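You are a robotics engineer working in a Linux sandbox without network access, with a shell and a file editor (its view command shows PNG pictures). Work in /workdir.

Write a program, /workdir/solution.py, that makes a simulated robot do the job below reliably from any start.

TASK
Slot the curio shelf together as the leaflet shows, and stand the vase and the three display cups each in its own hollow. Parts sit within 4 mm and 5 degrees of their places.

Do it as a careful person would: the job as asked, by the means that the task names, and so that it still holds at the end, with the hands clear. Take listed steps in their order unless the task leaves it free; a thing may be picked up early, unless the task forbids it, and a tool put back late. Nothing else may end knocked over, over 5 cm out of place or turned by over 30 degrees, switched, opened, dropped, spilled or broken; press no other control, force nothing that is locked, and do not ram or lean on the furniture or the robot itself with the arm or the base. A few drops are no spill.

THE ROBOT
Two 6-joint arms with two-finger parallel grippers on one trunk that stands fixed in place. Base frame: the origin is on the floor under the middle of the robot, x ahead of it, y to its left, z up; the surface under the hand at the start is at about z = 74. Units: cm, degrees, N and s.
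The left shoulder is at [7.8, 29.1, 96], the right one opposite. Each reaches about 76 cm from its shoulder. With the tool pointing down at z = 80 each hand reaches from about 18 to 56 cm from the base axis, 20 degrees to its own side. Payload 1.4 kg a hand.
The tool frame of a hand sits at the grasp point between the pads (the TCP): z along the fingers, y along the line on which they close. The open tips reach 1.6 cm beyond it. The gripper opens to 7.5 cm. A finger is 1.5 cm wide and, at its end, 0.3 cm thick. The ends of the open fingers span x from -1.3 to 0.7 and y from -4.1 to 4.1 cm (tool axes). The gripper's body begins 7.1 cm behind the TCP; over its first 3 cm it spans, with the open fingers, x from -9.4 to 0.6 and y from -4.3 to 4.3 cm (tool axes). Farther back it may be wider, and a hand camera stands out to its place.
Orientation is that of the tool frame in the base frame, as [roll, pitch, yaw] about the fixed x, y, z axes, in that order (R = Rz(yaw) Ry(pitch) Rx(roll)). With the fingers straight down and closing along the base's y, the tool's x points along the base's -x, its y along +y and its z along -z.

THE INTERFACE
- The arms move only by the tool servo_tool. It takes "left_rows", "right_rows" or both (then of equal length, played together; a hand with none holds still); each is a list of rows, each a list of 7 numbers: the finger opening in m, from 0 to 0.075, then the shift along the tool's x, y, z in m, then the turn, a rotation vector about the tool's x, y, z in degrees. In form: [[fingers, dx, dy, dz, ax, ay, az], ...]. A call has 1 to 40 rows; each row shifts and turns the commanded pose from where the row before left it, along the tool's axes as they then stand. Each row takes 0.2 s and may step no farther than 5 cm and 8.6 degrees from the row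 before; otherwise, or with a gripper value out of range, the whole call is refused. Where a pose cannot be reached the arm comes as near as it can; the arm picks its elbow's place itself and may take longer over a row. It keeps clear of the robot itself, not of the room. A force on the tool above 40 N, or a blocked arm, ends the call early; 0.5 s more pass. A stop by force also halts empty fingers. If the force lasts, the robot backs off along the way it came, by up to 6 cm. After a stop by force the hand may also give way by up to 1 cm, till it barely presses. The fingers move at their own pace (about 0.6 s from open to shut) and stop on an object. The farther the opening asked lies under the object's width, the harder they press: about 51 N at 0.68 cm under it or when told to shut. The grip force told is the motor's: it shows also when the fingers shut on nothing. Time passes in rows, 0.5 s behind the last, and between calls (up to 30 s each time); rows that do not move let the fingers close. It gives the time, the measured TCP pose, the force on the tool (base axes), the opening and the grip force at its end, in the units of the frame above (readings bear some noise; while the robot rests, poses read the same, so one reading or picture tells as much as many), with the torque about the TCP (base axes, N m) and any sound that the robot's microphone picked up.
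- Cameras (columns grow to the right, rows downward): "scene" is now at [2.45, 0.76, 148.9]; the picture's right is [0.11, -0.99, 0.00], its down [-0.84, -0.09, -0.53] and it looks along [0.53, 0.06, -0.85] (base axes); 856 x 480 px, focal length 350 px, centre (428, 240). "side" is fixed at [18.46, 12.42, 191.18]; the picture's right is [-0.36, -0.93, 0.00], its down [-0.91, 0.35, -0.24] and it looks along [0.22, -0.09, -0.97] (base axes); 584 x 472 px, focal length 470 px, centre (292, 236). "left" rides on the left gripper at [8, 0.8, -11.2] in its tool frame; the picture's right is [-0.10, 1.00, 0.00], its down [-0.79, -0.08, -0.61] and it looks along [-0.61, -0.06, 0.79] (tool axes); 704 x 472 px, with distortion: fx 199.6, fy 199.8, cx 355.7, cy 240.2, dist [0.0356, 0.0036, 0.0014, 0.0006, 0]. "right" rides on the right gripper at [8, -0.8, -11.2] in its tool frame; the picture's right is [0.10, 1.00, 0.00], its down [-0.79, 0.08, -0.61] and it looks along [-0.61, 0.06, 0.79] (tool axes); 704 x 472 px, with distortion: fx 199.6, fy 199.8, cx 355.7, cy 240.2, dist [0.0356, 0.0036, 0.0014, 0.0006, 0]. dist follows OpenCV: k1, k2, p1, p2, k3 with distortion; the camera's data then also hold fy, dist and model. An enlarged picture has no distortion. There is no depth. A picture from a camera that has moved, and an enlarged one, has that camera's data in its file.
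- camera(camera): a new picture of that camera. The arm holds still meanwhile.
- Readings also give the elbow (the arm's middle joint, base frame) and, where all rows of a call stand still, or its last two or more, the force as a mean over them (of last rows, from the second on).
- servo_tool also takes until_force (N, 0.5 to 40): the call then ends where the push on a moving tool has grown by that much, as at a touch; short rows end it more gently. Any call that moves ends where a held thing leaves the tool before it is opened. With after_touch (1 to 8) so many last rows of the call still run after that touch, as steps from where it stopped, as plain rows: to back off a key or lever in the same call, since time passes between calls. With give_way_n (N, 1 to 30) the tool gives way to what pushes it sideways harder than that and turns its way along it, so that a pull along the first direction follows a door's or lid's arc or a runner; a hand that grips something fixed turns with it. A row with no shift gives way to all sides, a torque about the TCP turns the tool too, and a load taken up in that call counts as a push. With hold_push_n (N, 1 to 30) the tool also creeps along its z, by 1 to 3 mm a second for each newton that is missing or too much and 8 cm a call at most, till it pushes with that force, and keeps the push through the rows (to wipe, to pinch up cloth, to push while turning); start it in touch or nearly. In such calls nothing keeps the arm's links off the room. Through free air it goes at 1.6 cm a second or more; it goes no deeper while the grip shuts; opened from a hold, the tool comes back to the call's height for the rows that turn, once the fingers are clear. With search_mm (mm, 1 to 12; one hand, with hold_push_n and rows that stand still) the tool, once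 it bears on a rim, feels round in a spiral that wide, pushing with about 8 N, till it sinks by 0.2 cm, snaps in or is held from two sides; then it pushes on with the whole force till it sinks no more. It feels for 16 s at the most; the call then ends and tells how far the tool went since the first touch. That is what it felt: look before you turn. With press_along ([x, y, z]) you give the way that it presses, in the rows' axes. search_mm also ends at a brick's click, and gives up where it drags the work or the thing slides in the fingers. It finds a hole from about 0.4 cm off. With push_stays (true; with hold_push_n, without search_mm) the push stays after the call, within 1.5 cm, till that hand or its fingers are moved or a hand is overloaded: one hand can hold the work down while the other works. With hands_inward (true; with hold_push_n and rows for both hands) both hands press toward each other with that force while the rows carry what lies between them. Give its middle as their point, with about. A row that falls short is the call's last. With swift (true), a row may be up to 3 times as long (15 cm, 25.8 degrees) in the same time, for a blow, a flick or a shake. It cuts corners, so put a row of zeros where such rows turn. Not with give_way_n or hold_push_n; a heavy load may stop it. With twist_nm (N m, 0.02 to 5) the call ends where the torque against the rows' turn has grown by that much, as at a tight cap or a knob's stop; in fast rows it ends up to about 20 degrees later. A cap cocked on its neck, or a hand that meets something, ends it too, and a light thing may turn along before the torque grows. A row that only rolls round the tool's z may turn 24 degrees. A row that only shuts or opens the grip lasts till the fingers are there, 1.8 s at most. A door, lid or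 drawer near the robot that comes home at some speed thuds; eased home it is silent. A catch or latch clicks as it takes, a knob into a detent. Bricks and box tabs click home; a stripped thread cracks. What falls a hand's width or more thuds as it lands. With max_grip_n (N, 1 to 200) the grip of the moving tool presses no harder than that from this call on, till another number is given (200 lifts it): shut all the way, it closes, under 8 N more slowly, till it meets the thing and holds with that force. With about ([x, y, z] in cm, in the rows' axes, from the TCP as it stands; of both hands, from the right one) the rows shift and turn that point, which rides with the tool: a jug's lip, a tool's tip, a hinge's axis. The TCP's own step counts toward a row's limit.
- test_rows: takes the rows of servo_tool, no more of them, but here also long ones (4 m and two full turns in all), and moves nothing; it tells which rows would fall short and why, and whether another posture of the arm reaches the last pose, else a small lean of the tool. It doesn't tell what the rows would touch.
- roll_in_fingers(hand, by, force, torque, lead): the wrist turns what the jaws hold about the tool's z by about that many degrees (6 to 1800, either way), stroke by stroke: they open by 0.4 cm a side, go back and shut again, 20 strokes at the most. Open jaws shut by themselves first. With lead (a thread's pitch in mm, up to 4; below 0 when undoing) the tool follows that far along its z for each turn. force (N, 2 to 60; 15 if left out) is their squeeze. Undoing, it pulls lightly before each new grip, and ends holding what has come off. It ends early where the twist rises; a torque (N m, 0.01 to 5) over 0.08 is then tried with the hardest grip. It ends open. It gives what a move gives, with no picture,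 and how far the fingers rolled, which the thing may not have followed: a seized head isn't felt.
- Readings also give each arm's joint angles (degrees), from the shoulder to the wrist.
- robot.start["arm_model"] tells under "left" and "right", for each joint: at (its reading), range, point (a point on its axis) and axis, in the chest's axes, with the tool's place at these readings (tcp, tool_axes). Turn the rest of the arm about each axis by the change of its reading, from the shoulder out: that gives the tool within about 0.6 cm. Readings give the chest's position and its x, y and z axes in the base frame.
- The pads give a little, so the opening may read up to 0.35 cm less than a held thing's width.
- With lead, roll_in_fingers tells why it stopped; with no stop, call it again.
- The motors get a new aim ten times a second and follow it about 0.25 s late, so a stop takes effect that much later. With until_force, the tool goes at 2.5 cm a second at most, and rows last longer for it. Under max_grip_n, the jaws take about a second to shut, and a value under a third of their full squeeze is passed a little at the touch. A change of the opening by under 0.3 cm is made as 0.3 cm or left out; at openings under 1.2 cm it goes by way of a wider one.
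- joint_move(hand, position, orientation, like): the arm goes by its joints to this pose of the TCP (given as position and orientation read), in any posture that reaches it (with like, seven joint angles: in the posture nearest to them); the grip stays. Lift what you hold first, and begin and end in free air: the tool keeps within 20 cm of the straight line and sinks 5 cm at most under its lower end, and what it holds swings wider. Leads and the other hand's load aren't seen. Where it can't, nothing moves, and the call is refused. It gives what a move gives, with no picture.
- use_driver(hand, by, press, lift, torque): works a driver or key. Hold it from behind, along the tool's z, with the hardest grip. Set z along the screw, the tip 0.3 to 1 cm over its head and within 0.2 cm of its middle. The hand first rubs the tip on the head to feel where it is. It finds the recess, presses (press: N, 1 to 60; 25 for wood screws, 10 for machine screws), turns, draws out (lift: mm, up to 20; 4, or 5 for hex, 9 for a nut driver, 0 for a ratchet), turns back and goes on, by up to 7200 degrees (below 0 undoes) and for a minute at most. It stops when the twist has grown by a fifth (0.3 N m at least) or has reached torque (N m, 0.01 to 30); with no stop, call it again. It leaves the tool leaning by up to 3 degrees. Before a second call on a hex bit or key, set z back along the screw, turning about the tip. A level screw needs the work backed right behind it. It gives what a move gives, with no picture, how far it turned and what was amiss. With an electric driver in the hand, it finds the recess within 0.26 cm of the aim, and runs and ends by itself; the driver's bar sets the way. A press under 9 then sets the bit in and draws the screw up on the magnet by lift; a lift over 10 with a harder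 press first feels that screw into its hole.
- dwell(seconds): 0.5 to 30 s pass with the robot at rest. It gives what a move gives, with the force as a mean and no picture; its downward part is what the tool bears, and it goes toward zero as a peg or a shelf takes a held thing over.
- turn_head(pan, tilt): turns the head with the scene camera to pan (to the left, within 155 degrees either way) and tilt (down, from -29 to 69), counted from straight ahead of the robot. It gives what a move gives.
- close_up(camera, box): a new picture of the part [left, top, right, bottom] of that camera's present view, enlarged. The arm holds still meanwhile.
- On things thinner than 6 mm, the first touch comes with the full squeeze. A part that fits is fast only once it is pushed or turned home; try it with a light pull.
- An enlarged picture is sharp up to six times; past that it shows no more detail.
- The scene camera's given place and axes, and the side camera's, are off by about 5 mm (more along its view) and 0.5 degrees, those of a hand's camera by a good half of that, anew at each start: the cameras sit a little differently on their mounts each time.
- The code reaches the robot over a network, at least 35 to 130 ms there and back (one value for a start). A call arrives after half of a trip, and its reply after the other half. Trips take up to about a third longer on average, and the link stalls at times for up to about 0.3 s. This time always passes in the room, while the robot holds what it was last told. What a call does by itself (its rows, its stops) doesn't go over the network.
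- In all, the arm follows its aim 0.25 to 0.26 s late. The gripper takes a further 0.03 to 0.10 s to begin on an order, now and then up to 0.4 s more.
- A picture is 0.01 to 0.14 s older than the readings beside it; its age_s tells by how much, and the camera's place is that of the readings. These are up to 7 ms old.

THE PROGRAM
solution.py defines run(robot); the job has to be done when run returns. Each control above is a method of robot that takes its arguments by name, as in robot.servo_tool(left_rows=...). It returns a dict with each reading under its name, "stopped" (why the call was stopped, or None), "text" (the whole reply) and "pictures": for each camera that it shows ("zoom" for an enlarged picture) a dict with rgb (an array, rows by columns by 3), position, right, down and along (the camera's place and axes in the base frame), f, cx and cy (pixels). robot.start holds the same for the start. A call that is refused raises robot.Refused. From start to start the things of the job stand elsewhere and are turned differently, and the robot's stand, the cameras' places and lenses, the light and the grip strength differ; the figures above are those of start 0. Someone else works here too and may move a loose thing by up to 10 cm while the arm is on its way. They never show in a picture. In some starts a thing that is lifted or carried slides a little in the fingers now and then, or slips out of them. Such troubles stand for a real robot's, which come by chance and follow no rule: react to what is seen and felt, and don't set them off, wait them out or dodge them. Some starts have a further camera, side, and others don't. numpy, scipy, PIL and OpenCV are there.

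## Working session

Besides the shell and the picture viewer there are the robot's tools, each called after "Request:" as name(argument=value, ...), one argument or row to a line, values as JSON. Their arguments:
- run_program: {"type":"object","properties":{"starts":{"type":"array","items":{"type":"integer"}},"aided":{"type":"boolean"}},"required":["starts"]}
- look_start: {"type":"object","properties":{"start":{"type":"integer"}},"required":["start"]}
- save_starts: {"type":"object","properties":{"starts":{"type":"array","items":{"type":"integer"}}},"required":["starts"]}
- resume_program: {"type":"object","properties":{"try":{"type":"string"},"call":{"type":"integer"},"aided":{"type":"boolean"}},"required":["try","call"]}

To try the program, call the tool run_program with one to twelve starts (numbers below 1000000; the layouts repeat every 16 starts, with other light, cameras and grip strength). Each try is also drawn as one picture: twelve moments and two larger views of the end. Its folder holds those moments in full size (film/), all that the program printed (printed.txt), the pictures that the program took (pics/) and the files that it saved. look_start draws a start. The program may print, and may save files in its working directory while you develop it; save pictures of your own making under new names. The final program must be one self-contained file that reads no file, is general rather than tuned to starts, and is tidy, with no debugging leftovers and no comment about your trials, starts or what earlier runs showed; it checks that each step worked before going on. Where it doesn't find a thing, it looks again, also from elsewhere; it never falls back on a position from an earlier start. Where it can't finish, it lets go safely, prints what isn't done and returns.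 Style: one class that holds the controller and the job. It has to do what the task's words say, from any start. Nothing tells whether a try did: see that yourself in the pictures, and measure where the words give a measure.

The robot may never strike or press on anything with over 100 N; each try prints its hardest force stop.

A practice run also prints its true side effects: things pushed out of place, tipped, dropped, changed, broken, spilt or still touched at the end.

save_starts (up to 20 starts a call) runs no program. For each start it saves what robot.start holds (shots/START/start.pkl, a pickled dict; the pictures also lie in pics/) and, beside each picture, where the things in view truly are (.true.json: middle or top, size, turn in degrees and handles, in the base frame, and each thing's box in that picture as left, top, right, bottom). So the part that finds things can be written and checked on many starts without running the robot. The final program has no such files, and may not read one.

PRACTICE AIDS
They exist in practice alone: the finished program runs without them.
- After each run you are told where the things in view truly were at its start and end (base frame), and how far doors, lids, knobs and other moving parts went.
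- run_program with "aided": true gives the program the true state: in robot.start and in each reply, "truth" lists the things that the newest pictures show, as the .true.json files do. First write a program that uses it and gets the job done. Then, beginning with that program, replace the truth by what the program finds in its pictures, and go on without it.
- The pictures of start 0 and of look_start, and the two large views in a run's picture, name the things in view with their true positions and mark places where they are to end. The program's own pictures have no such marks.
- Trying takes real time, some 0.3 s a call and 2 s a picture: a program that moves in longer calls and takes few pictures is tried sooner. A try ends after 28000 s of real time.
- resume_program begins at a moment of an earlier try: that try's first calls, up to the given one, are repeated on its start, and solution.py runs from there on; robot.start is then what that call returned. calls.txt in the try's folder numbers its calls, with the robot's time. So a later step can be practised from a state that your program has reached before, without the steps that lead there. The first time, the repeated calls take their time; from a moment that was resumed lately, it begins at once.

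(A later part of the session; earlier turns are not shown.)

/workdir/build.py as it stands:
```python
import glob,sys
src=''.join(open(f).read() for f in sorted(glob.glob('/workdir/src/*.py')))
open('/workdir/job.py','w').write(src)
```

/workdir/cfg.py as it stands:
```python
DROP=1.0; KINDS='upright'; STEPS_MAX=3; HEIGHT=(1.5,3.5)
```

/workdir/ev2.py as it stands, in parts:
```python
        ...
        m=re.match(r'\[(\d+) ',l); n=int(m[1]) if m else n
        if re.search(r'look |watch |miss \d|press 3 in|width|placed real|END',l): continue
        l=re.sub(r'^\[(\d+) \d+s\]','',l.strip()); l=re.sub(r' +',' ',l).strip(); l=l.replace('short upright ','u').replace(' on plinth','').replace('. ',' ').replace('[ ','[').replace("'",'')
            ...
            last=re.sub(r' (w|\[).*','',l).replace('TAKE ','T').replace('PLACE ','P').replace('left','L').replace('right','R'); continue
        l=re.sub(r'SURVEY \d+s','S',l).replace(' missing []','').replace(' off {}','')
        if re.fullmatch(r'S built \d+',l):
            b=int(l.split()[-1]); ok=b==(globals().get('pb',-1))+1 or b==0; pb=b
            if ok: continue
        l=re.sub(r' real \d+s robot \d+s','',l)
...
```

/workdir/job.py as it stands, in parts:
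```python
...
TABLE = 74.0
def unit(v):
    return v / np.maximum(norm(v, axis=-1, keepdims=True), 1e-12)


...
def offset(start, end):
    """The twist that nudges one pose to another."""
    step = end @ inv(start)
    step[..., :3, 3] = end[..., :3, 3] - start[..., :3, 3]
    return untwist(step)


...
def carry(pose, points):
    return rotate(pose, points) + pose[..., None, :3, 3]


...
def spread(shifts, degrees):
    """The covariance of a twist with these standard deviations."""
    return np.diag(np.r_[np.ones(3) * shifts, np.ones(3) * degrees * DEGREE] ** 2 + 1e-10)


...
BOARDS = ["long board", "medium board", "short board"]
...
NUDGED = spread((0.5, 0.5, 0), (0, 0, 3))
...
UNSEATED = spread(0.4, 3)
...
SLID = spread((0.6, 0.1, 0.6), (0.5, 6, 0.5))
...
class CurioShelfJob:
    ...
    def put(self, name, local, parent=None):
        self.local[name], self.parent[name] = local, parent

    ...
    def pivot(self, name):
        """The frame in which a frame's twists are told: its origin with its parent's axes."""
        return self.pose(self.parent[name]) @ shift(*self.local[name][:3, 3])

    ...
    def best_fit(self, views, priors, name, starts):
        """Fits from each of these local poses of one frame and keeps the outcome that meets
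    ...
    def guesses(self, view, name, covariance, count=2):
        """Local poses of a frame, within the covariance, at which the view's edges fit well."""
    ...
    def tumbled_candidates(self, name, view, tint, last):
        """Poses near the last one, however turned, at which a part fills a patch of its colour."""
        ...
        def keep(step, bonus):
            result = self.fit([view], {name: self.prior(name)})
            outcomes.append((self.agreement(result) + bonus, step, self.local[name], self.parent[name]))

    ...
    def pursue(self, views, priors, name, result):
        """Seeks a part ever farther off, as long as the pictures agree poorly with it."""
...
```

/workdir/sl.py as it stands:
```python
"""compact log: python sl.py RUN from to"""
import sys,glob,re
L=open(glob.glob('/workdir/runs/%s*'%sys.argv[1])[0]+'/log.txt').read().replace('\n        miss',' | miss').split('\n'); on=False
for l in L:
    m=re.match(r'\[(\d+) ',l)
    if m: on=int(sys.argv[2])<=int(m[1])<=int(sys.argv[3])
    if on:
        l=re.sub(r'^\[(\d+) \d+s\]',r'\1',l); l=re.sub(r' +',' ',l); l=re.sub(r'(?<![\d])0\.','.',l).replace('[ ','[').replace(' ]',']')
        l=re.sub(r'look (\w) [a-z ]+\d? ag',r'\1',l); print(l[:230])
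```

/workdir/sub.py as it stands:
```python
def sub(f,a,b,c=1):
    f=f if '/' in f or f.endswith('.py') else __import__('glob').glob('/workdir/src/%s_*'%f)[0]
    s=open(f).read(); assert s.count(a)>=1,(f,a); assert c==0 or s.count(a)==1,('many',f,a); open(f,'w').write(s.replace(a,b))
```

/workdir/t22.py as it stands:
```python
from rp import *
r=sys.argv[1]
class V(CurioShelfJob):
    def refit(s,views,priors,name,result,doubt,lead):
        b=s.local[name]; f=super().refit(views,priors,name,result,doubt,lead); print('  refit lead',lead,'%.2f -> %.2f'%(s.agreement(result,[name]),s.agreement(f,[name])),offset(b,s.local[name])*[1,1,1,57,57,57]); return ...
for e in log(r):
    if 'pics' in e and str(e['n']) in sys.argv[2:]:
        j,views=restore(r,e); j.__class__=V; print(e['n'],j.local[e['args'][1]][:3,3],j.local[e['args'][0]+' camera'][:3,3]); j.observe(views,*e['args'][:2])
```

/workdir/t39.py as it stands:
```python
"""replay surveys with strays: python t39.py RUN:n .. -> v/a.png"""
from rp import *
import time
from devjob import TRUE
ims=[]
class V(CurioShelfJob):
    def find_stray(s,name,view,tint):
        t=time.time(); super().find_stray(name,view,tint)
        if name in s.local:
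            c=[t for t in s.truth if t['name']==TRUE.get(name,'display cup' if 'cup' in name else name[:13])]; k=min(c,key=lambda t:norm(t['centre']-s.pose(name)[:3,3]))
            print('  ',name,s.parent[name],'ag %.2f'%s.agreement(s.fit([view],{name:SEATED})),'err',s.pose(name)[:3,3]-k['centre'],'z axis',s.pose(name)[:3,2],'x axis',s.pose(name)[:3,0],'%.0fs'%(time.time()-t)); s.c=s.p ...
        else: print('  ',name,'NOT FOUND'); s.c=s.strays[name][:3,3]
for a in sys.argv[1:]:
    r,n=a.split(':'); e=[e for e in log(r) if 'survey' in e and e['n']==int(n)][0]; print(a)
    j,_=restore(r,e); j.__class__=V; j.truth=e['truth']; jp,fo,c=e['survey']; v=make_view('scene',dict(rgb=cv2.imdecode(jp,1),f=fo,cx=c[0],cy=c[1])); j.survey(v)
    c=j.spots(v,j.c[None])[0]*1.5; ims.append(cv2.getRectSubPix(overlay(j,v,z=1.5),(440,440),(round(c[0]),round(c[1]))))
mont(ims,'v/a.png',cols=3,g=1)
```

View /workdir/v/a.png

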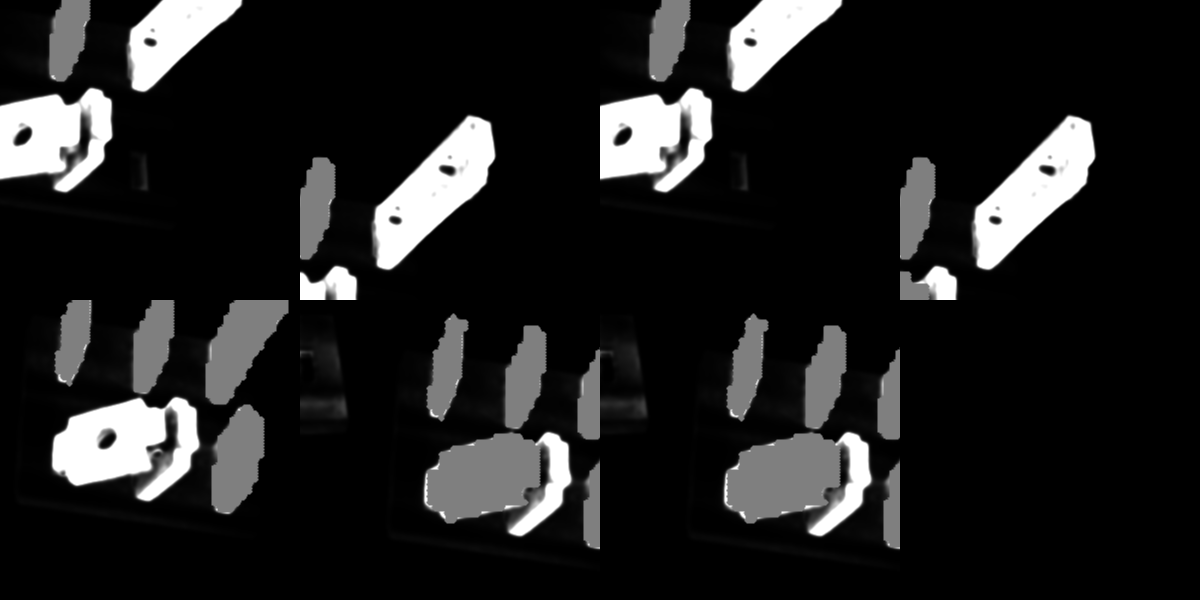

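```bash
cd /workdir; cat > ed12.py <<'EOF'
from sub import sub
sub('e','''        for pose in [last] + self.tumbled_candidates(name, view, tint, last):
            self.put(name, pose)
            starts += [pose] + self.guesses(view, name, 3 * UNSEATED)
        self.best_fit([view], {name: UNSEATED}, name, starts)
        if all(norm(offset(self.pose(base) @ pose, self.pose(name))[:3]) > 0.45 for _, base, pose in seats):
            keep(None, -0.05)
''','''        seated = [self.pose(base) @ pose for _, base, pose in seats]
        for pose in [last] + seated + self.tumbled_candidates(name, view, tint, last):
            self.put(name, pose)
            starts += self.guesses(view, name, levered(TIPPED, (pose[2, 3] - TABLE - 1) * Z))
        self.best_fit([view], {name: UNSEATED}, name, starts or [last])
        if all(norm(offset(pose, self.pose(name))[:3]) > 0.45 for pose in seated):
            keep(None, -0.05)
''')
sub('e','ASKEW = ','TIPPED = spread(0.5, (8, 8, 4))\nASKEW = ')
sub('e','"""Looks for a lost part in the seats, near where it was last, and on the table."""','"""Looks for a lost part in the seats, on the table, and wherever it may have fallen."""')
sub('h','''        result = self.pursue(views, priors, "rack" if self.parent[name] == "rack" else name, result)
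''','''        racked = self.parent[name] == "rack" and name not in self.strays
        result = self.pursue(views, priors, "rack" if racked else name, result)
''')
sub('h','''        wider = SLID if held else UNSEATED if self.parent[name] else NUDGED
        searches = [(wider, 0.85 if held else 0.65), (5 * wider, 0.55)]
        if name in BOARDS:
            lengthwise = np.r_[4 * self.local[name][:3, 0], 0, 0, 0]
            searches.append((wider + np.outer(lengthwise, lengthwise), 0.66))
''','''        wider = SLID if held else UNSEATED if self.parent[name] or name in self.strays else NUDGED
        searches = [(wider, 0.85 if held else 0.65), (5 * wider, 0.55)]
        if name in BOARDS:
            searches.append((wider + stretched(4 * self.local[name][:3, 0]), 0.66))
        if name in self.strays:
            sight = unit(carry(inv(self.pivot(name)), self.pose("scene")[:3, 3])[0])
            searches.append((wider + stretched(1.5 * sight), 0.66))
''')
sub('a','''def levered(''','''def stretched(way):
    """The covariance of a shift along a line, with this vector as its standard deviation."""
    return block_diag(np.outer(way, way), np.zeros((3, 3)))


def levered(''')
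EOF
python ed12.py; python build.py; python t39.py 025_start96:143 025_start97:139 025_start101:169 025_start99:228 025_start99:25 025_start101:80; python t22.py 025_start101 88 101 200 218;  python t22.py 025_start99 131 161
```

```text
025_start96:143
   tall upright None ag 0.71 err [0.14 0.59 0.88] z axis [-0.98 -0.11  0.19] x axis [-0.11  0.99  0.  ] 2s
025_start97:139
   tall upright None ag 0.67 err [-0.5   0.33  0.72] z axis [-0.98  0.04  0.18] x axis [-0.04 -1.   -0.  ] 2s
025_start101:169
   tall upright None ag 0.78 err [-0.12 -0.58 -0.51] z axis [-0.95  0.28  0.16] x axis [0.28 0.96 0.01] 2s
025_start99:228
   short upright 1 NOT FOUND
   tall upright None ag 0.61 err [ 0.96 -0.03 -0.42] z axis [-0.02 -0.21  0.98] x axis [0.15 0.97 0.22] 2s
   short upright 1 NOT FOUND
025_start99:25
   short upright 3 None ag 0.69 err [0.62 0.09 0.07] z axis [ 0.05  0.8  -0.6 ] x axis [-0.15 -0.59 -0.79] 2s
   short upright 5 None ag 0.64 err [ 0.8   0.08 -0.27] z axis [-0.04 -0.2   0.98] x axis [0.16 0.97 0.21] 1s
025_start101:80
   short upright 2 None ag 0.76 err [-1.47  0.08  1.21] z axis [-0.27  0.05 -0.96] x axis [ 0.22  0.97 -0.01] 1s
88 [ 52.62 -20.47  81.17] [  8.    -0.67 -11.2 ]
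  refit lead 0.1 0.34 -> 0.72 [ 0.6  -0.12 -1.13  2.15  7.7  -0.32]
101 [ 52.06 -20.36  80.94] [  8.    -0.67 -11.2 ]
  refit lead 0.1 0.39 -> 0.55 [-0.2   0.11 -0.18  0.52  3.24  1.8 ]
  refit lead 0.1 0.55 -> 0.55 [ 0.  0.  0. -0. -0.  0.]
  refit lead 0.1 0.55 -> 0.55 [ 0.  0.  0. -0. -0.  0.]
200 [ 48.72 -33.33  85.86] [  8.    -0.69 -11.2 ]
  refit lead 0.1 0.16 -> 0.44 [-0.37  0.5  -1.05 -2.59 -2.66  0.93]
  refit lead 0.1 0.44 -> 0.44 [ 0.  0.  0.  0. -0.  0.]
  refit lead 0.1 0.44 -> 0.44 [ 0.  0.  0.  0. -0.  0.]
218 [ 48.96 -33.35  85.24] [  8.    -0.69 -11.2 ]
  refit lead 0.1 0.02 -> 0.02 [ 0.  0.  0. -0. -0.  0.]
  refit lead 0.1 0.02 -> 0.16 [  0.03   0.47  -1.22  -6.29 -11.07  -0.37]
  refit lead 0.1 0.16 -> 0.16 [ 0.  0.  0. -0.  0.  0.]
131 [ 48.63 -24.39  79.21] [  8.   -0.8 -11.2]
  refit lead 0.1 0.39 -> 0.39 [ 0.  0.  0.  0.  0. -0.]
  refit lead 0.1 0.39 -> 0.39 [ 0.  0.  0.  0.  0. -0.]
  refit lead 0.1 0.39 -> 0.52 [ 1.16 -0.01 -0.21  0.42 -1.81  0.62]
161 [ 50.15 -24.6   80.23] [  8.   -0.8 -11.2]
  refit lead 0.1 0.15 -> 0.46 [-0.07  0.14 -1.24  0.11 -3.03  0.44]
  refit lead 0.1 0.46 -> 0.46 [ 0.  0.  0. -0. -0.  0.]
  refit lead 0.1 0.46 -> 0.65 [ 0.4  -0.13  0.06 -1.41  2.2  -0.04]
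```

```bash
cd /workdir; echo "DROP=0.4; KINDS=''; STEPS_MAX=99; HEIGHT=(1.5,3.3)" > cfg.py; OMP_NUM_THREADS=1 timeout 570 python dry.py 5 2>&1 | tail -2 | cut -c1-100; python seq.py 022_start52 | tail -1; sed -i 's/press 3 in|/press 3 |/' ev2.py
```

```text
5 built 13 calls 212 cpu 32s {'gap': ((0.3), 142, 3, 'yellow cup', '12/16', [59.0, 4.3, 91.5], ['low
   takes 29 
022_start52{'left': 0.23, 'right': -0.33} 14 mean [-0.06  0.    0.    0.73] rms [0.09 0.05 0.05] >.2: 0
```

Request:
run_program(
  starts=[96,97,98,101,102,103,105,107],
  aided=true,
)

```text
start 96: the program ran to its end; ended at 1837 s after 838 calls; force stops 0; side effects: none; picture: runs/026_start96/film.png
truly, at the start (base frame, cm): shelf plinth middle [55.1, 16.6, 75.3], turned -93.0 degrees; short upright middle [44.3, -11.9, 79.0], turned -84.0 degrees; short upright middle [44.9, -17.8, 79.0], turned -84.0 degrees; short upright middle [45.5, -23.8, 79.0], turned -84.0 degrees; short upright middle [53.9, -10.9, 79.0], turned -84.0 degrees; short upright middle [54.5, -16.9, 79.0], turned -84.0 degrees; tall upright middle [55.1, -22.8, 82.6], turned -84.0 degrees; medium shelf board middle [31.5, 29.3, 74.6], turned -85.0 degrees; display cup middle [50.7, 42.1, 75.5], turned 132.0 degrees; long shelf board middle [41.9, 14.9, 74.6], turned -97.0 degrees; display cup middle [66.2, 53.4, 75.5], turned 97.0 degrees; short shelf board middle [32.9, -7.0, 74.6], turned -66.0 degrees; display cup middle [40.0, 46.5, 75.5], turned 42.0 degrees; bud vase middle [64.1, 42.1, 78.8], turned 5.0 degrees; notched bearer middle [46.5, -47.2, 75.0], turned 0.0 degrees; drip pan middle [46.5, -36.5, 75.1], turned 0.0 degrees
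truly, at the end (base frame, cm): shelf plinth middle [55.1, 16.6, 75.3], turned -93.0 degrees; short upright middle [55.7, 30.0, 79.6], turned -93.0 degrees; short upright middle [55.3, 22.0, 86.8], turned -93.0 degrees; short upright middle [55.1, 17.7, 94.0], turned -93.0 degrees; short upright middle [55.1, 16.0, 79.6], turned -93.0 degrees; short upright middle [54.7, 7.8, 94.0], turned -93.0 degrees; tall upright middle [54.4, 3.1, 83.2], turned -93.0 degrees; medium shelf board middle [55.3, 23.0, 83.2], turned -93.0 degrees; display cup middle [55.4, 26.4, 85.0], turned 76.0 degrees; long shelf board middle [54.9, 12.5, 90.4], turned -93.0 degrees; display cup middle [55.0, 12.7, 92.2], turned 59.0 degrees; short shelf board middle [54.9, 12.7, 97.6], turned -93.0 degrees; display cup middle [54.9, 12.7, 99.4], turned -44.0 degrees; bud vase middle [54.6, 9.6, 81.0], turned -12.0 degrees
        miss 0.10 above [0.01 0.01] lean 0.0  at [-0.1  0. ]
[832 1827s]   placed real 2115s robot 1638s
[838 1837s] SURVEY 1s missing [] built 13 off {}
[838 1837s] END real 2123s

start 97: the program ran to its end; ended at 685 s after 335 calls; force stops 0; side effects: none; picture: runs/026_start97/film.png
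truly, at the start (base frame, cm): shelf plinth middle [56.6, 3.7, 75.3], turned -99.0 degrees; short upright middle [35.7, -18.7, 79.0], turned -91.0 degrees; short upright middle [35.6, -24.7, 79.0], turned -91.0 degrees; short upright middle [35.6, -30.7, 79.0], turned -91.0 degrees; short upright middle [45.3, -18.8, 79.0], turned -91.0 degrees; short upright middle [45.2, -24.8, 79.0], turned -91.0 degrees; tall upright middle [45.2, -30.8, 82.6], turned -91.0 degrees; medium shelf board middle [31.1, 14.6, 74.6], turned -93.0 degrees; display cup middle [31.3, 37.8, 75.5], turned 71.0 degrees; long shelf board middle [40.7, 6.9, 74.6], turned -92.0 degrees; display cup middle [41.1, 35.1, 75.5], turned 78.0 degrees; short shelf board middle [32.5, -6.6, 74.6], turned -89.0 degrees; display cup middle [59.4, 34.4, 75.5], turned -121.0 degrees; bud vase middle [49.6, 30.0, 78.8], turned 106.0 degrees; slotted block middle [40.4, -24.8, 75.0], turned -91.0 degrees; drip pan middle [46.5, -46.5, 75.1], turned 0.0 degrees
truly, at the end (base frame, cm): shelf plinth middle [56.6, 3.7, 75.3], turned -99.0 degrees; short upright middle [35.7, -18.7, 79.0], turned -91.0 degrees; short upright middle [35.6, -24.7, 79.0], turned -91.0 degrees; short upright middle [57.4, 9.1, 86.8], turned -99.0 degrees; short upright middle [58.7, 17.0, 79.6], turned -99.0 degrees; short upright middle [56.5, 3.2, 79.6], turned -99.0 degrees; tall upright middle [54.4, -30.9, 78.0], turned -91.0 degrees; medium shelf board middle [57.6, 10.1, 83.2], turned -99.0 degrees; display cup middle [58.2, 13.3, 85.0], turned -26.0 degrees; long shelf board middle [40.7, 6.9, 74.6], turned -92.0 degrees; display cup middle [41.1, 35.1, 75.5], turned 78.0 degrees; short shelf board middle [32.5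, -6.6, 74.6], turned -89.0 degrees; display cup middle [59.4, 34.4, 75.5], turned -121.0 degrees; bud vase middle [55.5, -3.2, 81.0], turned 47.0 degrees
[329 673s]   placed real 869s robot 632s
[335 684s] SURVEY 1s missing [] built 6 off {}
Not in place: tall upright, long board, yellow cup, short upright, short upright, short board, red cup
[335 684s] END real 878s

start 98: the program ran to its end; ended at 615 s after 331 calls; force stops 0; side effects: none; picture: runs/026_start98/film.png
truly, at the start (base frame, cm): shelf plinth middle [56.1, 6.8, 75.3], turned -81.0 degrees; short upright middle [41.9, -15.8, 79.0], turned -91.0 degrees; short upright middle [41.8, -21.8, 79.0], turned -91.0 degrees; short upright middle [41.6, -27.8, 79.0], turned -91.0 degrees; short upright middle [51.5, -16.0, 79.0], turned -91.0 degrees; short upright middle [51.4, -22.0, 79.0], turned -91.0 degrees; tall upright middle [51.2, -28.0, 82.6], turned -91.0 degrees; medium shelf board middle [29.2, 16.7, 74.6], turned -89.0 degrees; display cup middle [36.3, 38.1, 75.5], turned -69.0 degrees; long shelf board middle [41.6, 12.4, 74.6], turned -85.0 degrees; display cup middle [69.0, 32.7, 75.5], turned 167.0 degrees; short shelf board middle [31.2, -10.5, 74.6], turned -102.0 degrees; display cup middle [65.3, 43.3, 75.5], turned -31.0 degrees; bud vase middle [46.7, 33.2, 78.8], turned 48.0 degrees; drip pan middle [46.5, -41.5, 75.1], turned 0.0 degrees; notched bearer middle [46.5, -52.2, 75.0], turned 0.0 degrees
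truly, at the end (base frame, cm): shelf plinth middle [56.1, 6.8, 75.3], turned -81.0 degrees; short upright middle [54.0, 20.2, 79.6], turned -81.0 degrees; short upright middle [55.3, 12.3, 86.8], turned -81.0 degrees; short upright middle [41.6, -27.7, 79.0], turned -92.0 degrees; short upright middle [56.2, 6.3, 79.6], turned -81.0 degrees; short upright middle [51.4, -21.9, 79.0], turned -92.0 degrees; tall upright middle [60.5, -28.1, 78.0], turned -91.0 degrees; medium shelf board middle [55.1, 13.3, 83.2], turned -81.0 degrees; display cup middle [54.6, 16.6, 85.0], turned -168.0 degrees; long shelf board middle [41.6, 12.4, 74.6], turned -85.0 degrees; display cup middle [69.0, 32.7, 75.5], turned 167.0 degrees; short shelf board middle [31.2, -10.5, 74.6], turned -102.0 degrees; display cup middle [65.3, 43.3, 75.5], turned -31.0 degrees; bud vase middle [38.0, 32.2, 76.5], turned 130.0 degrees
[325 604s]   placed real 769s robot 557s
[331 615s] SURVEY 1s missing [] built 5 off {}
Not in place: tall upright, vase, long board, yellow cup, short upright, short upright, short board, red cup
[331 615s] END real 779s

start 101: the program ran to its end; ended at 1374 s after 659 calls; force stops 0; side effects: none; picture: runs/026_start101/film.png
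truly, at the start (base frame, cm): shelf plinth middle [56.0, 5.5, 75.3], turned -72.0 degrees; short upright middle [44.0, -17.4, 79.0], turned -107.0 degrees; short upright middle [42.3, -23.2, 79.0], turned -107.0 degrees; short upright middle [40.5, -28.9, 79.0], turned -107.0 degrees; short upright middle [53.2, -20.2, 79.0], turned -107.0 degrees; short upright middle [51.5, -25.9, 79.0], turned -107.0 degrees; tall upright middle [49.7, -31.7, 82.6], turned -107.0 degrees; medium shelf board middle [37.0, 27.0, 74.6], turned 106.0 degrees; display cup middle [63.6, 29.2, 75.5], turned -159.0 degrees; long shelf board middle [40.9, 3.5, 74.6], turned -89.0 degrees; display cup middle [49.0, 29.9, 75.5], turned 29.0 degrees; short shelf board middle [32.1, -2.3, 74.6], turned -91.0 degrees; display cup middle [55.6, 41.0, 75.5], turned -172.0 degrees; bud vase middle [33.5, 41.7, 78.8], turned 50.0 degrees; slotted block middle [46.9, -24.6, 75.0], turned -107.0 degrees; drip pan middle [46.5, -46.5, 75.1], turned 0.0 degrees
truly, at the end (base frame, cm): shelf plinth middle [56.0, 5.5, 75.3], turned -71.0 degrees; short upright middle [51.7, 18.3, 79.6], turned -72.0 degrees; short upright middle [54.2, 10.7, 86.8], turned -71.0 degrees; short upright middle [58.8, -2.8, 94.0], turned -71.0 degrees; short upright middle [56.1, 5.0, 79.6], turned -71.0 degrees; short upright middle [55.5, 6.7, 94.0], turned -71.0 degrees; tall upright middle [60.2, -7.3, 83.2], turned -72.0 degrees; medium shelf board middle [53.9, 11.6, 83.2], turned -71.0 degrees; display cup middle [52.9, 14.7, 85.0], turned -169.0 degrees; long shelf board middle [57.2, 1.7, 90.4], turned -71.0 degrees; display cup middle [57.2, 1.9, 92.2], turned -41.0 degrees; short shelf board middle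 [57.2, 1.9, 97.6], turned 109.0 degrees; display cup middle [57.1, 1.9, 99.4], turned 116.0 degrees; bud vase middle [58.2, -1.2, 81.0], turned -27.0 degrees
        miss 0.07 above [0.01 0.01] lean 0.1  at [-0.05 -0.05]
[653 1364s]   placed real 1692s robot 1286s
[659 1374s] SURVEY 1s missing [] built 13 off {}
[659 1374s] END real 1700s

start 102: the program ran to its end; ended at 1700 s after 813 calls; force stops 0; side effects: none; picture: runs/026_start102/film.png
truly, at the start (base frame, cm): shelf plinth middle [56.4, 7.8, 75.3], turned -82.0 degrees; short upright middle [44.9, -17.8, 79.0], turned -85.0 degrees; short upright middle [45.4, -23.8, 79.0], turned -85.0 degrees; short upright middle [46.0, -29.8, 79.0], turned -85.0 degrees; short upright middle [54.4, -16.9, 79.0], turned -85.0 degrees; short upright middle [55.0, -22.9, 79.0], turned -85.0 degrees; tall upright middle [55.5, -28.9, 82.6], turned -85.0 degrees; medium shelf board middle [30.0, 24.4, 74.6], turned -86.0 degrees; display cup middle [39.2, 29.3, 75.5], turned 60.0 degrees; long shelf board middle [42.1, 4.8, 74.6], turned -87.0 degrees; display cup middle [43.6, 45.2, 75.5], turned -166.0 degrees; short shelf board middle [30.8, -1.2, 74.6], turned -99.0 degrees; display cup middle [64.6, 38.1, 75.5], turned 144.0 degrees; bud vase middle [72.2, 31.1, 78.8], turned 90.0 degrees; notched bearer middle [46.5, -52.2, 75.0], turned 0.0 degrees; drip pan middle [46.5, -41.5, 75.1], turned 0.0 degrees
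truly, at the end (base frame, cm): shelf plinth middle [56.4, 7.8, 75.3], turned -82.0 degrees; short upright middle [54.5, 21.2, 79.6], turned -82.0 degrees; short upright middle [55.6, 13.3, 86.8], turned -82.0 degrees; short upright middle [57.6, -0.9, 94.0], turned -82.0 degrees; short upright middle [56.5, 7.3, 79.6], turned -82.0 degrees; short upright middle [56.2, 9.0, 94.0], turned -83.0 degrees; tall upright middle [58.3, -5.6, 83.2], turned -82.0 degrees; medium shelf board middle [55.5, 14.2, 83.2], turned -82.0 degrees; display cup middle [55.0, 17.5, 85.0], turned 88.0 degrees; long shelf board middle [56.9, 3.9, 90.4], turned -82.0 degrees; display cup middle [56.9, 3.9, 92.2], turned 88.0 degrees; short shelf board middle [56.9, 4.1, 97.6], turned 98.0 degrees; display cup middle [56.8, 4.0, 99.4], turned 124.0 degrees; bud vase middle [57.5, 0.9, 81.0], turned 86.0 degrees
        miss 0.08 above [0.01 0.01] lean 0.4  at [-0.07 -0.02]
[807 1690s]   placed real 1964s robot 1509s
[813 1699s] SURVEY 1s missing [] built 13 off {}
[813 1699s] END real 1971s

start 103: the program ran to its end; ended at 1586 s after 735 calls; force stops 0; side effects: none; picture: runs/026_start103/film.png
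truly, at the start (base frame, cm): shelf plinth middle [56.7, -2.1, 75.3], turned -77.0 degrees; short upright middle [43.5, -26.5, 79.0], turned -98.0 degrees; short upright middle [42.7, -32.4, 79.0], turned -98.0 degrees; short upright middle [41.9, -38.3, 79.0], turned -98.0 degrees; short upright middle [53.0, -27.7, 79.0], turned -98.0 degrees; short upright middle [52.2, -33.7, 79.0], turned -98.0 degrees; tall upright middle [51.4, -39.6, 82.6], turned -98.0 degrees; medium shelf board middle [30.8, 9.2, 74.6], turned -93.0 degrees; display cup middle [38.8, 23.6, 75.5], turned -150.0 degrees; long shelf board middle [40.0, 3.7, 74.6], turned -87.0 degrees; display cup middle [32.8, 33.2, 75.5], turned -109.0 degrees; short shelf board middle [29.0, -13.8, 74.6], turned 91.0 degrees; display cup middle [61.1, 27.8, 75.5], turned 41.0 degrees; bud vase middle [48.0, 24.6, 78.8], turned 24.0 degrees; drip pan middle [46.5, -51.5, 75.1], turned 0.0 degrees; notched bearer middle [46.5, -62.2, 75.0], turned 0.0 degrees
truly, at the end (base frame, cm): shelf plinth middle [56.7, -2.1, 75.3], turned -77.0 degrees; short upright middle [53.6, 11.0, 79.6], turned -77.0 degrees; short upright middle [56.6, -0.9, 94.0], turned -78.0 degrees; short upright middle [58.8, -10.7, 94.0], turned -77.0 degrees; short upright middle [56.9, -2.6, 79.6], turned -77.0 degrees; short upright middle [55.6, 3.3, 86.8], turned -77.0 degrees; tall upright middle [59.9, -15.3, 83.2], turned -77.0 degrees; medium shelf board middle [55.3, 4.2, 83.2], turned -77.0 degrees; display cup middle [54.6, 7.4, 85.0], turned 148.0 degrees; long shelf board middle [57.8, -6.0, 90.4], turned -77.0 degrees; display cup middle [57.7, -5.8, 92.2], turned 151.0 degrees; short shelf board middle [57.7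, -5.8, 97.6], turned -78.0 degrees; display cup middle [57.6, -5.7, 99.4], turned 19.0 degrees; bud vase middle [58.3, -8.9, 81.0], turned 5.0 degrees
        miss 0.07 above [0. 0.] lean 0.0  at [-0.07  0.01]
[729 1576s]   placed real 1924s robot 1477s
[735 1586s] SURVEY 1s missing [] built 13 off {}
[735 1586s] END real 1931s

start 105: the program ran to its end; ended at 768 s after 385 calls; force stops 0; side effects: none; picture: runs/026_start105/film.png
truly, at the start (base frame, cm): shelf plinth middle [62.6, 2.3, 75.3], turned -87.0 degrees; short upright middle [38.5, -26.4, 79.0], turned -93.0 degrees; short upright middle [38.1, -32.4, 79.0], turned -93.0 degrees; short upright middle [37.8, -38.4, 79.0], turned -93.0 degrees; short upright middle [48.0, -26.9, 79.0], turned -93.0 degrees; short upright middle [47.7, -32.9, 79.0], turned -93.0 degrees; tall upright middle [47.4, -38.9, 82.6], turned -93.0 degrees; medium shelf board middle [39.6, 10.1, 74.6], turned -90.0 degrees; display cup middle [61.1, 29.0, 75.5], turned -64.0 degrees; long shelf board middle [49.5, -2.4, 74.6], turned -78.0 degrees; display cup middle [69.0, 23.7, 75.5], turned 85.0 degrees; short shelf board middle [37.2, -12.1, 74.6], turned -79.0 degrees; display cup middle [72.2, 32.2, 75.5], turned 121.0 degrees; bud vase middle [45.6, 31.3, 78.8], turned -1.0 degrees; slotted block middle [42.9, -32.7, 75.0], turned -93.0 degrees
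truly, at the end (base frame, cm): shelf plinth middle [62.6, 2.3, 75.3], turned -87.0 degrees; short upright middle [61.9, 15.8, 79.6], turned -87.0 degrees; short upright middle [62.3, 7.8, 86.8], turned -87.0 degrees; short upright middle [37.9, -38.4, 79.0], turned -93.0 degrees; short upright middle [62.7, 1.8, 79.6], turned -87.0 degrees; short upright middle [47.7, -32.9, 79.0], turned -93.0 degrees; tall upright middle [56.5, -39.4, 78.0], turned -94.0 degrees; medium shelf board middle [62.3, 8.8, 83.2], turned -86.0 degrees; display cup middle [62.2, 12.1, 85.0], turned -107.0 degrees; long shelf board middle [49.5, -2.4, 74.6], turned -78.0 degrees; display cup middle [69.0, 23.7, 75.5], turned 85.0 degrees; short shelf board middle [37.2, -12.1, 74.6], turned -79.0 degrees; display cup middle [72.2, 32.2, 75.5], turned 121.0 degrees; bud vase middle [62.8, -4.6, 81.0], turned -68.0 degrees
[379 757s]   placed real 964s robot 709s
[385 768s] SURVEY 1s missing [] built 6 off {}
Not in place: tall upright, long board, yellow cup, short upright, short upright, short board, red cup
[385 768s] END real 973s

start 107: the program ran to its end; ended at 1447 s after 706 calls; force stops 0; side effects: none; picture: runs/026_start107/film.png
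truly, at the start (base frame, cm): shelf plinth middle [53.0, 14.0, 75.3], turned -90.0 degrees; short upright middle [53.1, -11.1, 79.0], turned -94.0 degrees; short upright middle [52.6, -17.1, 79.0], turned -94.0 degrees; short upright middle [52.2, -23.1, 79.0], turned -94.0 degrees; short upright middle [62.7, -11.9, 79.0], turned -94.0 degrees; short upright middle [62.2, -17.8, 79.0], turned -94.0 degrees; tall upright middle [61.8, -23.8, 82.6], turned -94.0 degrees; medium shelf board middle [33.0, 17.1, 74.6], turned -101.0 degrees; display cup middle [42.2, 24.3, 75.5], turned -83.0 degrees; long shelf board middle [64.0, 12.0, 74.6], turned 90.0 degrees; display cup middle [35.7, 51.8, 75.5], turned -35.0 degrees; short shelf board middle [32.8, -5.3, 74.6], turned -76.0 degrees; display cup middle [48.4, 39.4, 75.5], turned 125.0 degrees; bud vase middle [62.4, 43.3, 78.8], turned 124.0 degrees; notched bearer middle [46.5, -47.2, 75.0], turned 0.0 degrees; notched bearer middle [46.5, -51.5, 75.0], turned 0.0 degrees
truly, at the end (base frame, cm): shelf plinth middle [53.0, 14.0, 75.3], turned -90.0 degrees; short upright middle [53.0, 27.5, 79.6], turned -90.0 degrees; short upright middle [53.0, 13.5, 79.6], turned -90.0 degrees; short upright middle [53.1, 15.2, 94.0], turned -90.0 degrees; short upright middle [53.1, 19.5, 86.8], turned -90.0 degrees; short upright middle [53.1, 5.2, 94.0], turned -90.0 degrees; tall upright middle [53.0, 0.5, 83.2], turned -90.0 degrees; medium shelf board middle [53.0, 20.5, 83.2], turned -90.0 degrees; display cup middle [53.0, 23.7, 85.0], turned -91.0 degrees; long shelf board middle [53.1, 10.0, 90.4], turned -90.0 degrees; display cup middle [53.2, 10.3, 92.2], turned -147.0 degrees; short shelf board middle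 [53.2, 10.2, 97.6], turned -90.0 degrees; display cup middle [53.1, 10.2, 99.4], turned 24.0 degrees; bud vase middle [53.1, 6.9, 81.0], turned 91.0 degrees
        miss 0.08 above [0.01 0.01] lean 0.0  at [-0.07  0.02]
[700 1438s]   placed real 1700s robot 1295s
[706 1447s] SURVEY 1s missing [] built 13 off {}
[706 1447s] END real 1708s
```

```bash
cd /workdir; python - <<'EOF'
from sub import sub
sub('ev2.py',"""        l=re.sub(r'SURVEY""","""        if 'test drop' in l: continue
        l=l.replace('Setback: the ','!').replace(' nearest known ',' was ').replace('tall upright','tall').replace('DROP ','D ')
        l=re.sub(r'\\*\\* call \\d+ ','*',l)
        if re.match(r'S built \\d+$',l): continue
        l=re.sub(r'SURVEY""")
sub('ev2.py',"if ok: continue","continue")
EOF
python ev2.py 026 | cut -c1-1300
```

```text
== 101 58(TR u2) D u2 2.2; 260(TL vase) D vase 2.2; 346(TL long board) *long shelf board at [39.9 11.5 74.6] -89.0 was [40.9 3.5 74.6]; 352 !left hand has no hold of the long board.; 547(TR short board) *short shelf board at [34.7 -2.1 74.6] -83.0 was [32.1 -2.3 74.6]; 547 !right hand has no hold of the short board.
== 102 184(TL blue cup) D blue cup 2.3; 240(TL vase) D vase 2.8; 251(TL vase) *bud vase at [64.4 27.7 78.8] 88.0 was [71.3 31.1 78.9]; 253 !vase isnt where it was.; 303(TL u3) D u3 2.2; 403(PL long board) *uat [54.4 13.1 87.1] -83.0 was [55.7 13.3 86.8]; 403 *tall at [57.2 -5.7 83.6] -82.0 was [58.2 -5.5 83.3]; 403 *medium shelf board at [54.7 14.1 83.5] -82.0 was [55.5 14.3 83.2]; 403 *display cup at [53.9 17.3 85.2] 88.0 was [54.9 17.5 85.8]; 403 !! call 404 [left hand out of reach, approached as far as the arm can: row 5 (row 5: the arm would meet the other arm; short by 2.9 cm and 6.0 degrees)] [35.6, 43.5, 0.0, 106.8, -58.0, 145.4, 75.0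] [37.0, 12.3, 0.0, 74.4, 46.4, 95; 403 !left arm stopped: out of reach.; 423(TL yellow cup) D yellow cup 1.7; 440(TL yellow cup) *display cup at [43 45.3 75.5] -166.0 was [43.6 45.2 75.5]; 509(PR u2) NOT IN; 661(TL short board) D short board 1.6; 681(TL short board) PLACE left short board on None
== 103 142(TL medium board) D medium board 3.2; 236(TL vase) D vase 1.9; 326(TR long board) D long board 3.0; 463(PR u3) NOT IN; 506(TR u1) D u1 2.9; 569(TR short board) D short board 3.0; 625(PR short board) press 6 in; 630 press 10 in; 637 NOT IN; 693(TL red cup) D red cup 2.4
== 105 115(TR tall upR) D tall 2.4; 124 !tall is out of reach.; 158(TL medium board) D medium board 3.0; 232(TL blue cup) D blue cup 3.1; 321(TR u3) D u3 2.7; 385(PL u3) Not in place: tall, long board, yellow cup, short upright, short upright, short board, red cup
== 107 60(TR u3) D u3 2.5; 121(TR tall upR) D tall 2.0; 180(TL long board) D long board 1.7; 198(TL long board) PLACE left long board on None; 486(TR u5) D u5 2.8; 549(TR u4) D u4 2.8; 658(TL red cup) *display cup at [47.1 46.1 75.5] 130.0 was [48.4 39.4 75.5]; 660 !red cup isnt where it was.; 675(TL red cup) *display cup at [47.8 46 75.5] 129.0 was [47.1 46.1 75.5]
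== 96 18(TL u5) D u5 2.3; 115(TR tall upR) D tall 2.4; 226(TL blue cup) D blue cup 2.7; 276(TL vase) D vase 2.4; 328(TL u3) D u3 2.7; 386(TL long board) D long board 2.4; 458(TL yellow cup) D yellow cup 2.9; 512(TR u1) D u1 3.1; 613(PR u2) NOT IN; 811(TL red cup) *display cup at [40.6 46.3 75.5] 42.0 was [40 46.5 75.5]
== 97 96(TR tall upR) D tall 2.9; 105 !tall is out of reach.; 230(TL vase) D vase 2.0; 335(PL u1) Not in place: tall, long board, yellow cup, short upright, short upright, short board, red cup
== 98 56(TR u4) D u4 3.1; 65 S built 1 off {u4: [-1.2, 0.2, 1.2]}; 117(TR tall upR) D tall 3.0; 126 S built 2 off {tall: [-1.0, 0.2, 1.0]}; 126 !tall is out of reach.; 130 S built 2 off {tall: [-0.9, 0.2, 1.0]}; 130 !tall is out of reach.; 134 S built 2 off {tall: [-0.9, 0.2, 1.0]}; 134 !tall is out of reach.; 138 S built 2 off {tall: [-0.9, 0.2, 1.0]}; 138 !tall is out of reach.; 142 S built 2 off {tall: [-0.9, 0.2, 1.0]}; 142 !tall is out of reach.; 146 S built 2 off {tall: [-0.9, 0.2, 1.0]}; 146 !tall is out of reach.; 150 S built 2 off {tall: [-0.9, 0.2, 0.9]}; 194(PL medium board) S built 3 off {tall: [-0.6, 0.1, 0.6]}; 241(TL vase) D vase 3.3; 250 !vase is out of reach.; 282(TL u3) D u3 3.1; 331(PL u3) Not in place: tall, vase, long board, yellow cup, short upright, short upright, short board, red cup
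```

```bash
cd /workdir; python sl.py 026_start102 378 420 | cut -c1-220; python sl.py 026_start101 342 353 | cut -c1-150;  python sl.py 026_start101 538 550 | cut -c1-150; python ins.py 026 | grep FAIL | cut -c1-200
```

```text
380 l .78/.74 hand [-.05 .16 -.2] .3° part [-.01 . .02] .4°
380 PLACE left long board on plinth
383 l .85/.77 hand [.06 .61 -.15] 1.1° part [.21 .01 -.23] .3° err [-. .02 -.02] yaw .2 | miss .84 above [2.07 3.09] lean 3.3 at [-.54 .49]
383 watch right
385 r .81/.80 hand [-.23 .16 .04] .3° part [.02 .01 .04] .3°
389 l .82/.72 hand [.01 -.01 .01] .1° part [-.03 -.01 -.05] .3° err [-.04 .01 -.03] yaw .2 | miss .19 above [2. 1.93] lean .2 at [-.15 -.]
393 l .87/.75 hand [.03 .04 -.07] .2° part [-.02 -.01 -.03] .2° err [. -.01 -.1] yaw .2 | miss .23 above [1.4 1.19] lean .7 at [-.18 -.06]
393 press 3 RIM
398 l .85/.71 hand [-.02 .04 .04] .1° part [.03 -. -.01] .1° err [-. .02 -.09] yaw .9 | miss .13 above [.02 .02] lean .5 at [-.11 -.04]
403 l .79/.74 hand [.03 .01 -.11] .1° part [.03 -.03 -.01] .2° err [-.01 .02 -.01] yaw .1 | miss .08 above [-.01 -.02] lean .2 at [-.04 -.06]
403 placed real 1010s robot 754s
 ** call 404 short upright at [54.4 13.1 87.1] -83.0 nearest known [55.7 13.3 86.8]
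 ** call 404 tall upright at [57.2 -5.7 83.6] -82.0 nearest known [58.2 -5.5 83.3]
 ** call 404 medium shelf board at [54.7 14.1 83.5] -82.0 nearest known [55.5 14.3 83.2]
 ** call 404 display cup at [53.9 17.3 85.2] 88.0 nearest known [54.9 17.5 85.8]
 !! call 404 ['left hand out of reach, approached as far as the arm can: row 5 (row 5: the arm would meet the other arm; short by 2.9 cm and 6.0 degrees)'] [35.6, 43.5, .0, 106.8, -58.0, 145.4, 75.0] [37.0, 12.3, .0, 74.
Setback: the left arm stopped: out of reach.
415 SURVEY 2s missing [] built 8 off {}
415 TAKE left yellow cup w 5.1 at [-.26 -.45 1.26] q [-10. 32. 130. -17. 126. 38.]
417 l .85/.86 hand [.25 .3 -.18] .4° part [-.01 -.01 -.] .0°
419 l .79/.78 hand [.03 .05 -.11] .3° part [-.05 .05 .] .0°
344 SURVEY 1s missing [] built 7 off {}
344 TAKE left long board w 5.8 at [3.49 . 1.33] q [40. 53. 78. 43. 79. -45.]
346 l .93/.85 hand [-.11 -.05 -.19] .5° part [-.03 .02 .] .1°
 ** call 347 long shelf board at [39.9 11.5 74.6] -89.0 nearest known [40.9 3.5 74.6]
348 l .45/.68 hand [.04 -.03 .] .3° part [-.88 -2.11 .] .3°
350 l .45/.68 hand [.06 .05 -.01] .1° part [-.01 .05 -.] .0°
352 l .47/.70 hand [-.11 .09 -.04] .1° part [-.04 .04 -.] .0°
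Setback: the left hand has no hold of the long board.
539 SURVEY 2s missing [] built 11 off {}
539 TAKE right short board w 5.8 at [-5. . 1.31] q [34. 25. 134. -1. 63. -51.]
541 r .82/.77 hand [-.35 .25 -.21] .7° part [-.03 .1 -.] .0°
543 r .84/.80 hand [.03 -. -.04] .0° part [.04 .07 .] .0°
545 r .81/.78 hand [-. .04 -.01] .1° part [.01 -.01 -.] .0°
547 r .81/.78 hand [.03 -.04 -.05] .1° part [. -.01 .] .0°
 ** call 548 short shelf board at [34.7 -2.1 74.6] -83.0 nearest known [32.1 -2.3 74.6]
Setback: the right hand has no hold of the short board.
02 478 r short upright FAIL h3.81,3.78@-2.17,-1.54 e-.14,-.00,.08|h1.58,1.54@-1.70,-1.45|h1.46,1.45@-1.77,-1.53|h1.54,1.43@-1.15,-1.21|h1.44,1.42@-1.66,-1.30|h1.49,1.42@-1.12,-1.03
02 525 l short upright FAIL h1.76,1.78@.53,.58 e-.08,-.08,-.04|h1.42,1.41@.58,.51
02 545 l short upright FAIL h2.86,2.79@.03,.39 e-.01,.00,.03|h1.46,1.39@-.18,.40
02 600 r short upright FAIL h2.02,1.97@-.09,-.11 e-.01,-.05,-.00|h.96,1.00@-.13,-.07|p3i|h1.41,1.39@.05,.41
03 443 r short upright FAIL h1.91,1.93@-.14,-.01 e-.09,-.11,-.01|h1.06,1.06@-.10,-.03|p3i|h1.49,1.42@.42,-.22
03 603 r short board FAIL h2.03,2.03@-.12,-.05 e-.03,.09,-.08|h1.17,1.18@-.10,-.10|p3R|h.76,.61@.03,.02|p6i|h.84,.50@.09,.02|p10i|h.94,.60@.06,.07
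96 593 r short upright FAIL h2.02,1.99@-.09,.06 e-.06,-.02,-.00|h1.02,1.02@-.18,.03|p3i|h1.50,1.40@.04,.51
96 613 r short upright FAIL h1.83,1.83@.04,-.03 e-.10,.06,.01|h.93,.92@.00,-.00|p3i|h1.47,1.40@.05,.56
96 633 r short upright FAIL h1.82,1.84@-.16,.03 e-.14,.08,.10|h.86,.83@-.10,.01|p3i|h1.49,1.40@.09,.39
96 653 r short upright FAIL h1.79,1.79@-.24,-.14 e-.09,.07,-.03|h1.27,1.25@-.22,-.12|p3R|h1.52,1.42@.31,.49
96 673 r short upright FAIL h1.91,1.90@.11,-.01 e-.09,.02,-.01|h1.26,1.24@.06,.01|p3R|h1.47,1.42@.07,.67
```

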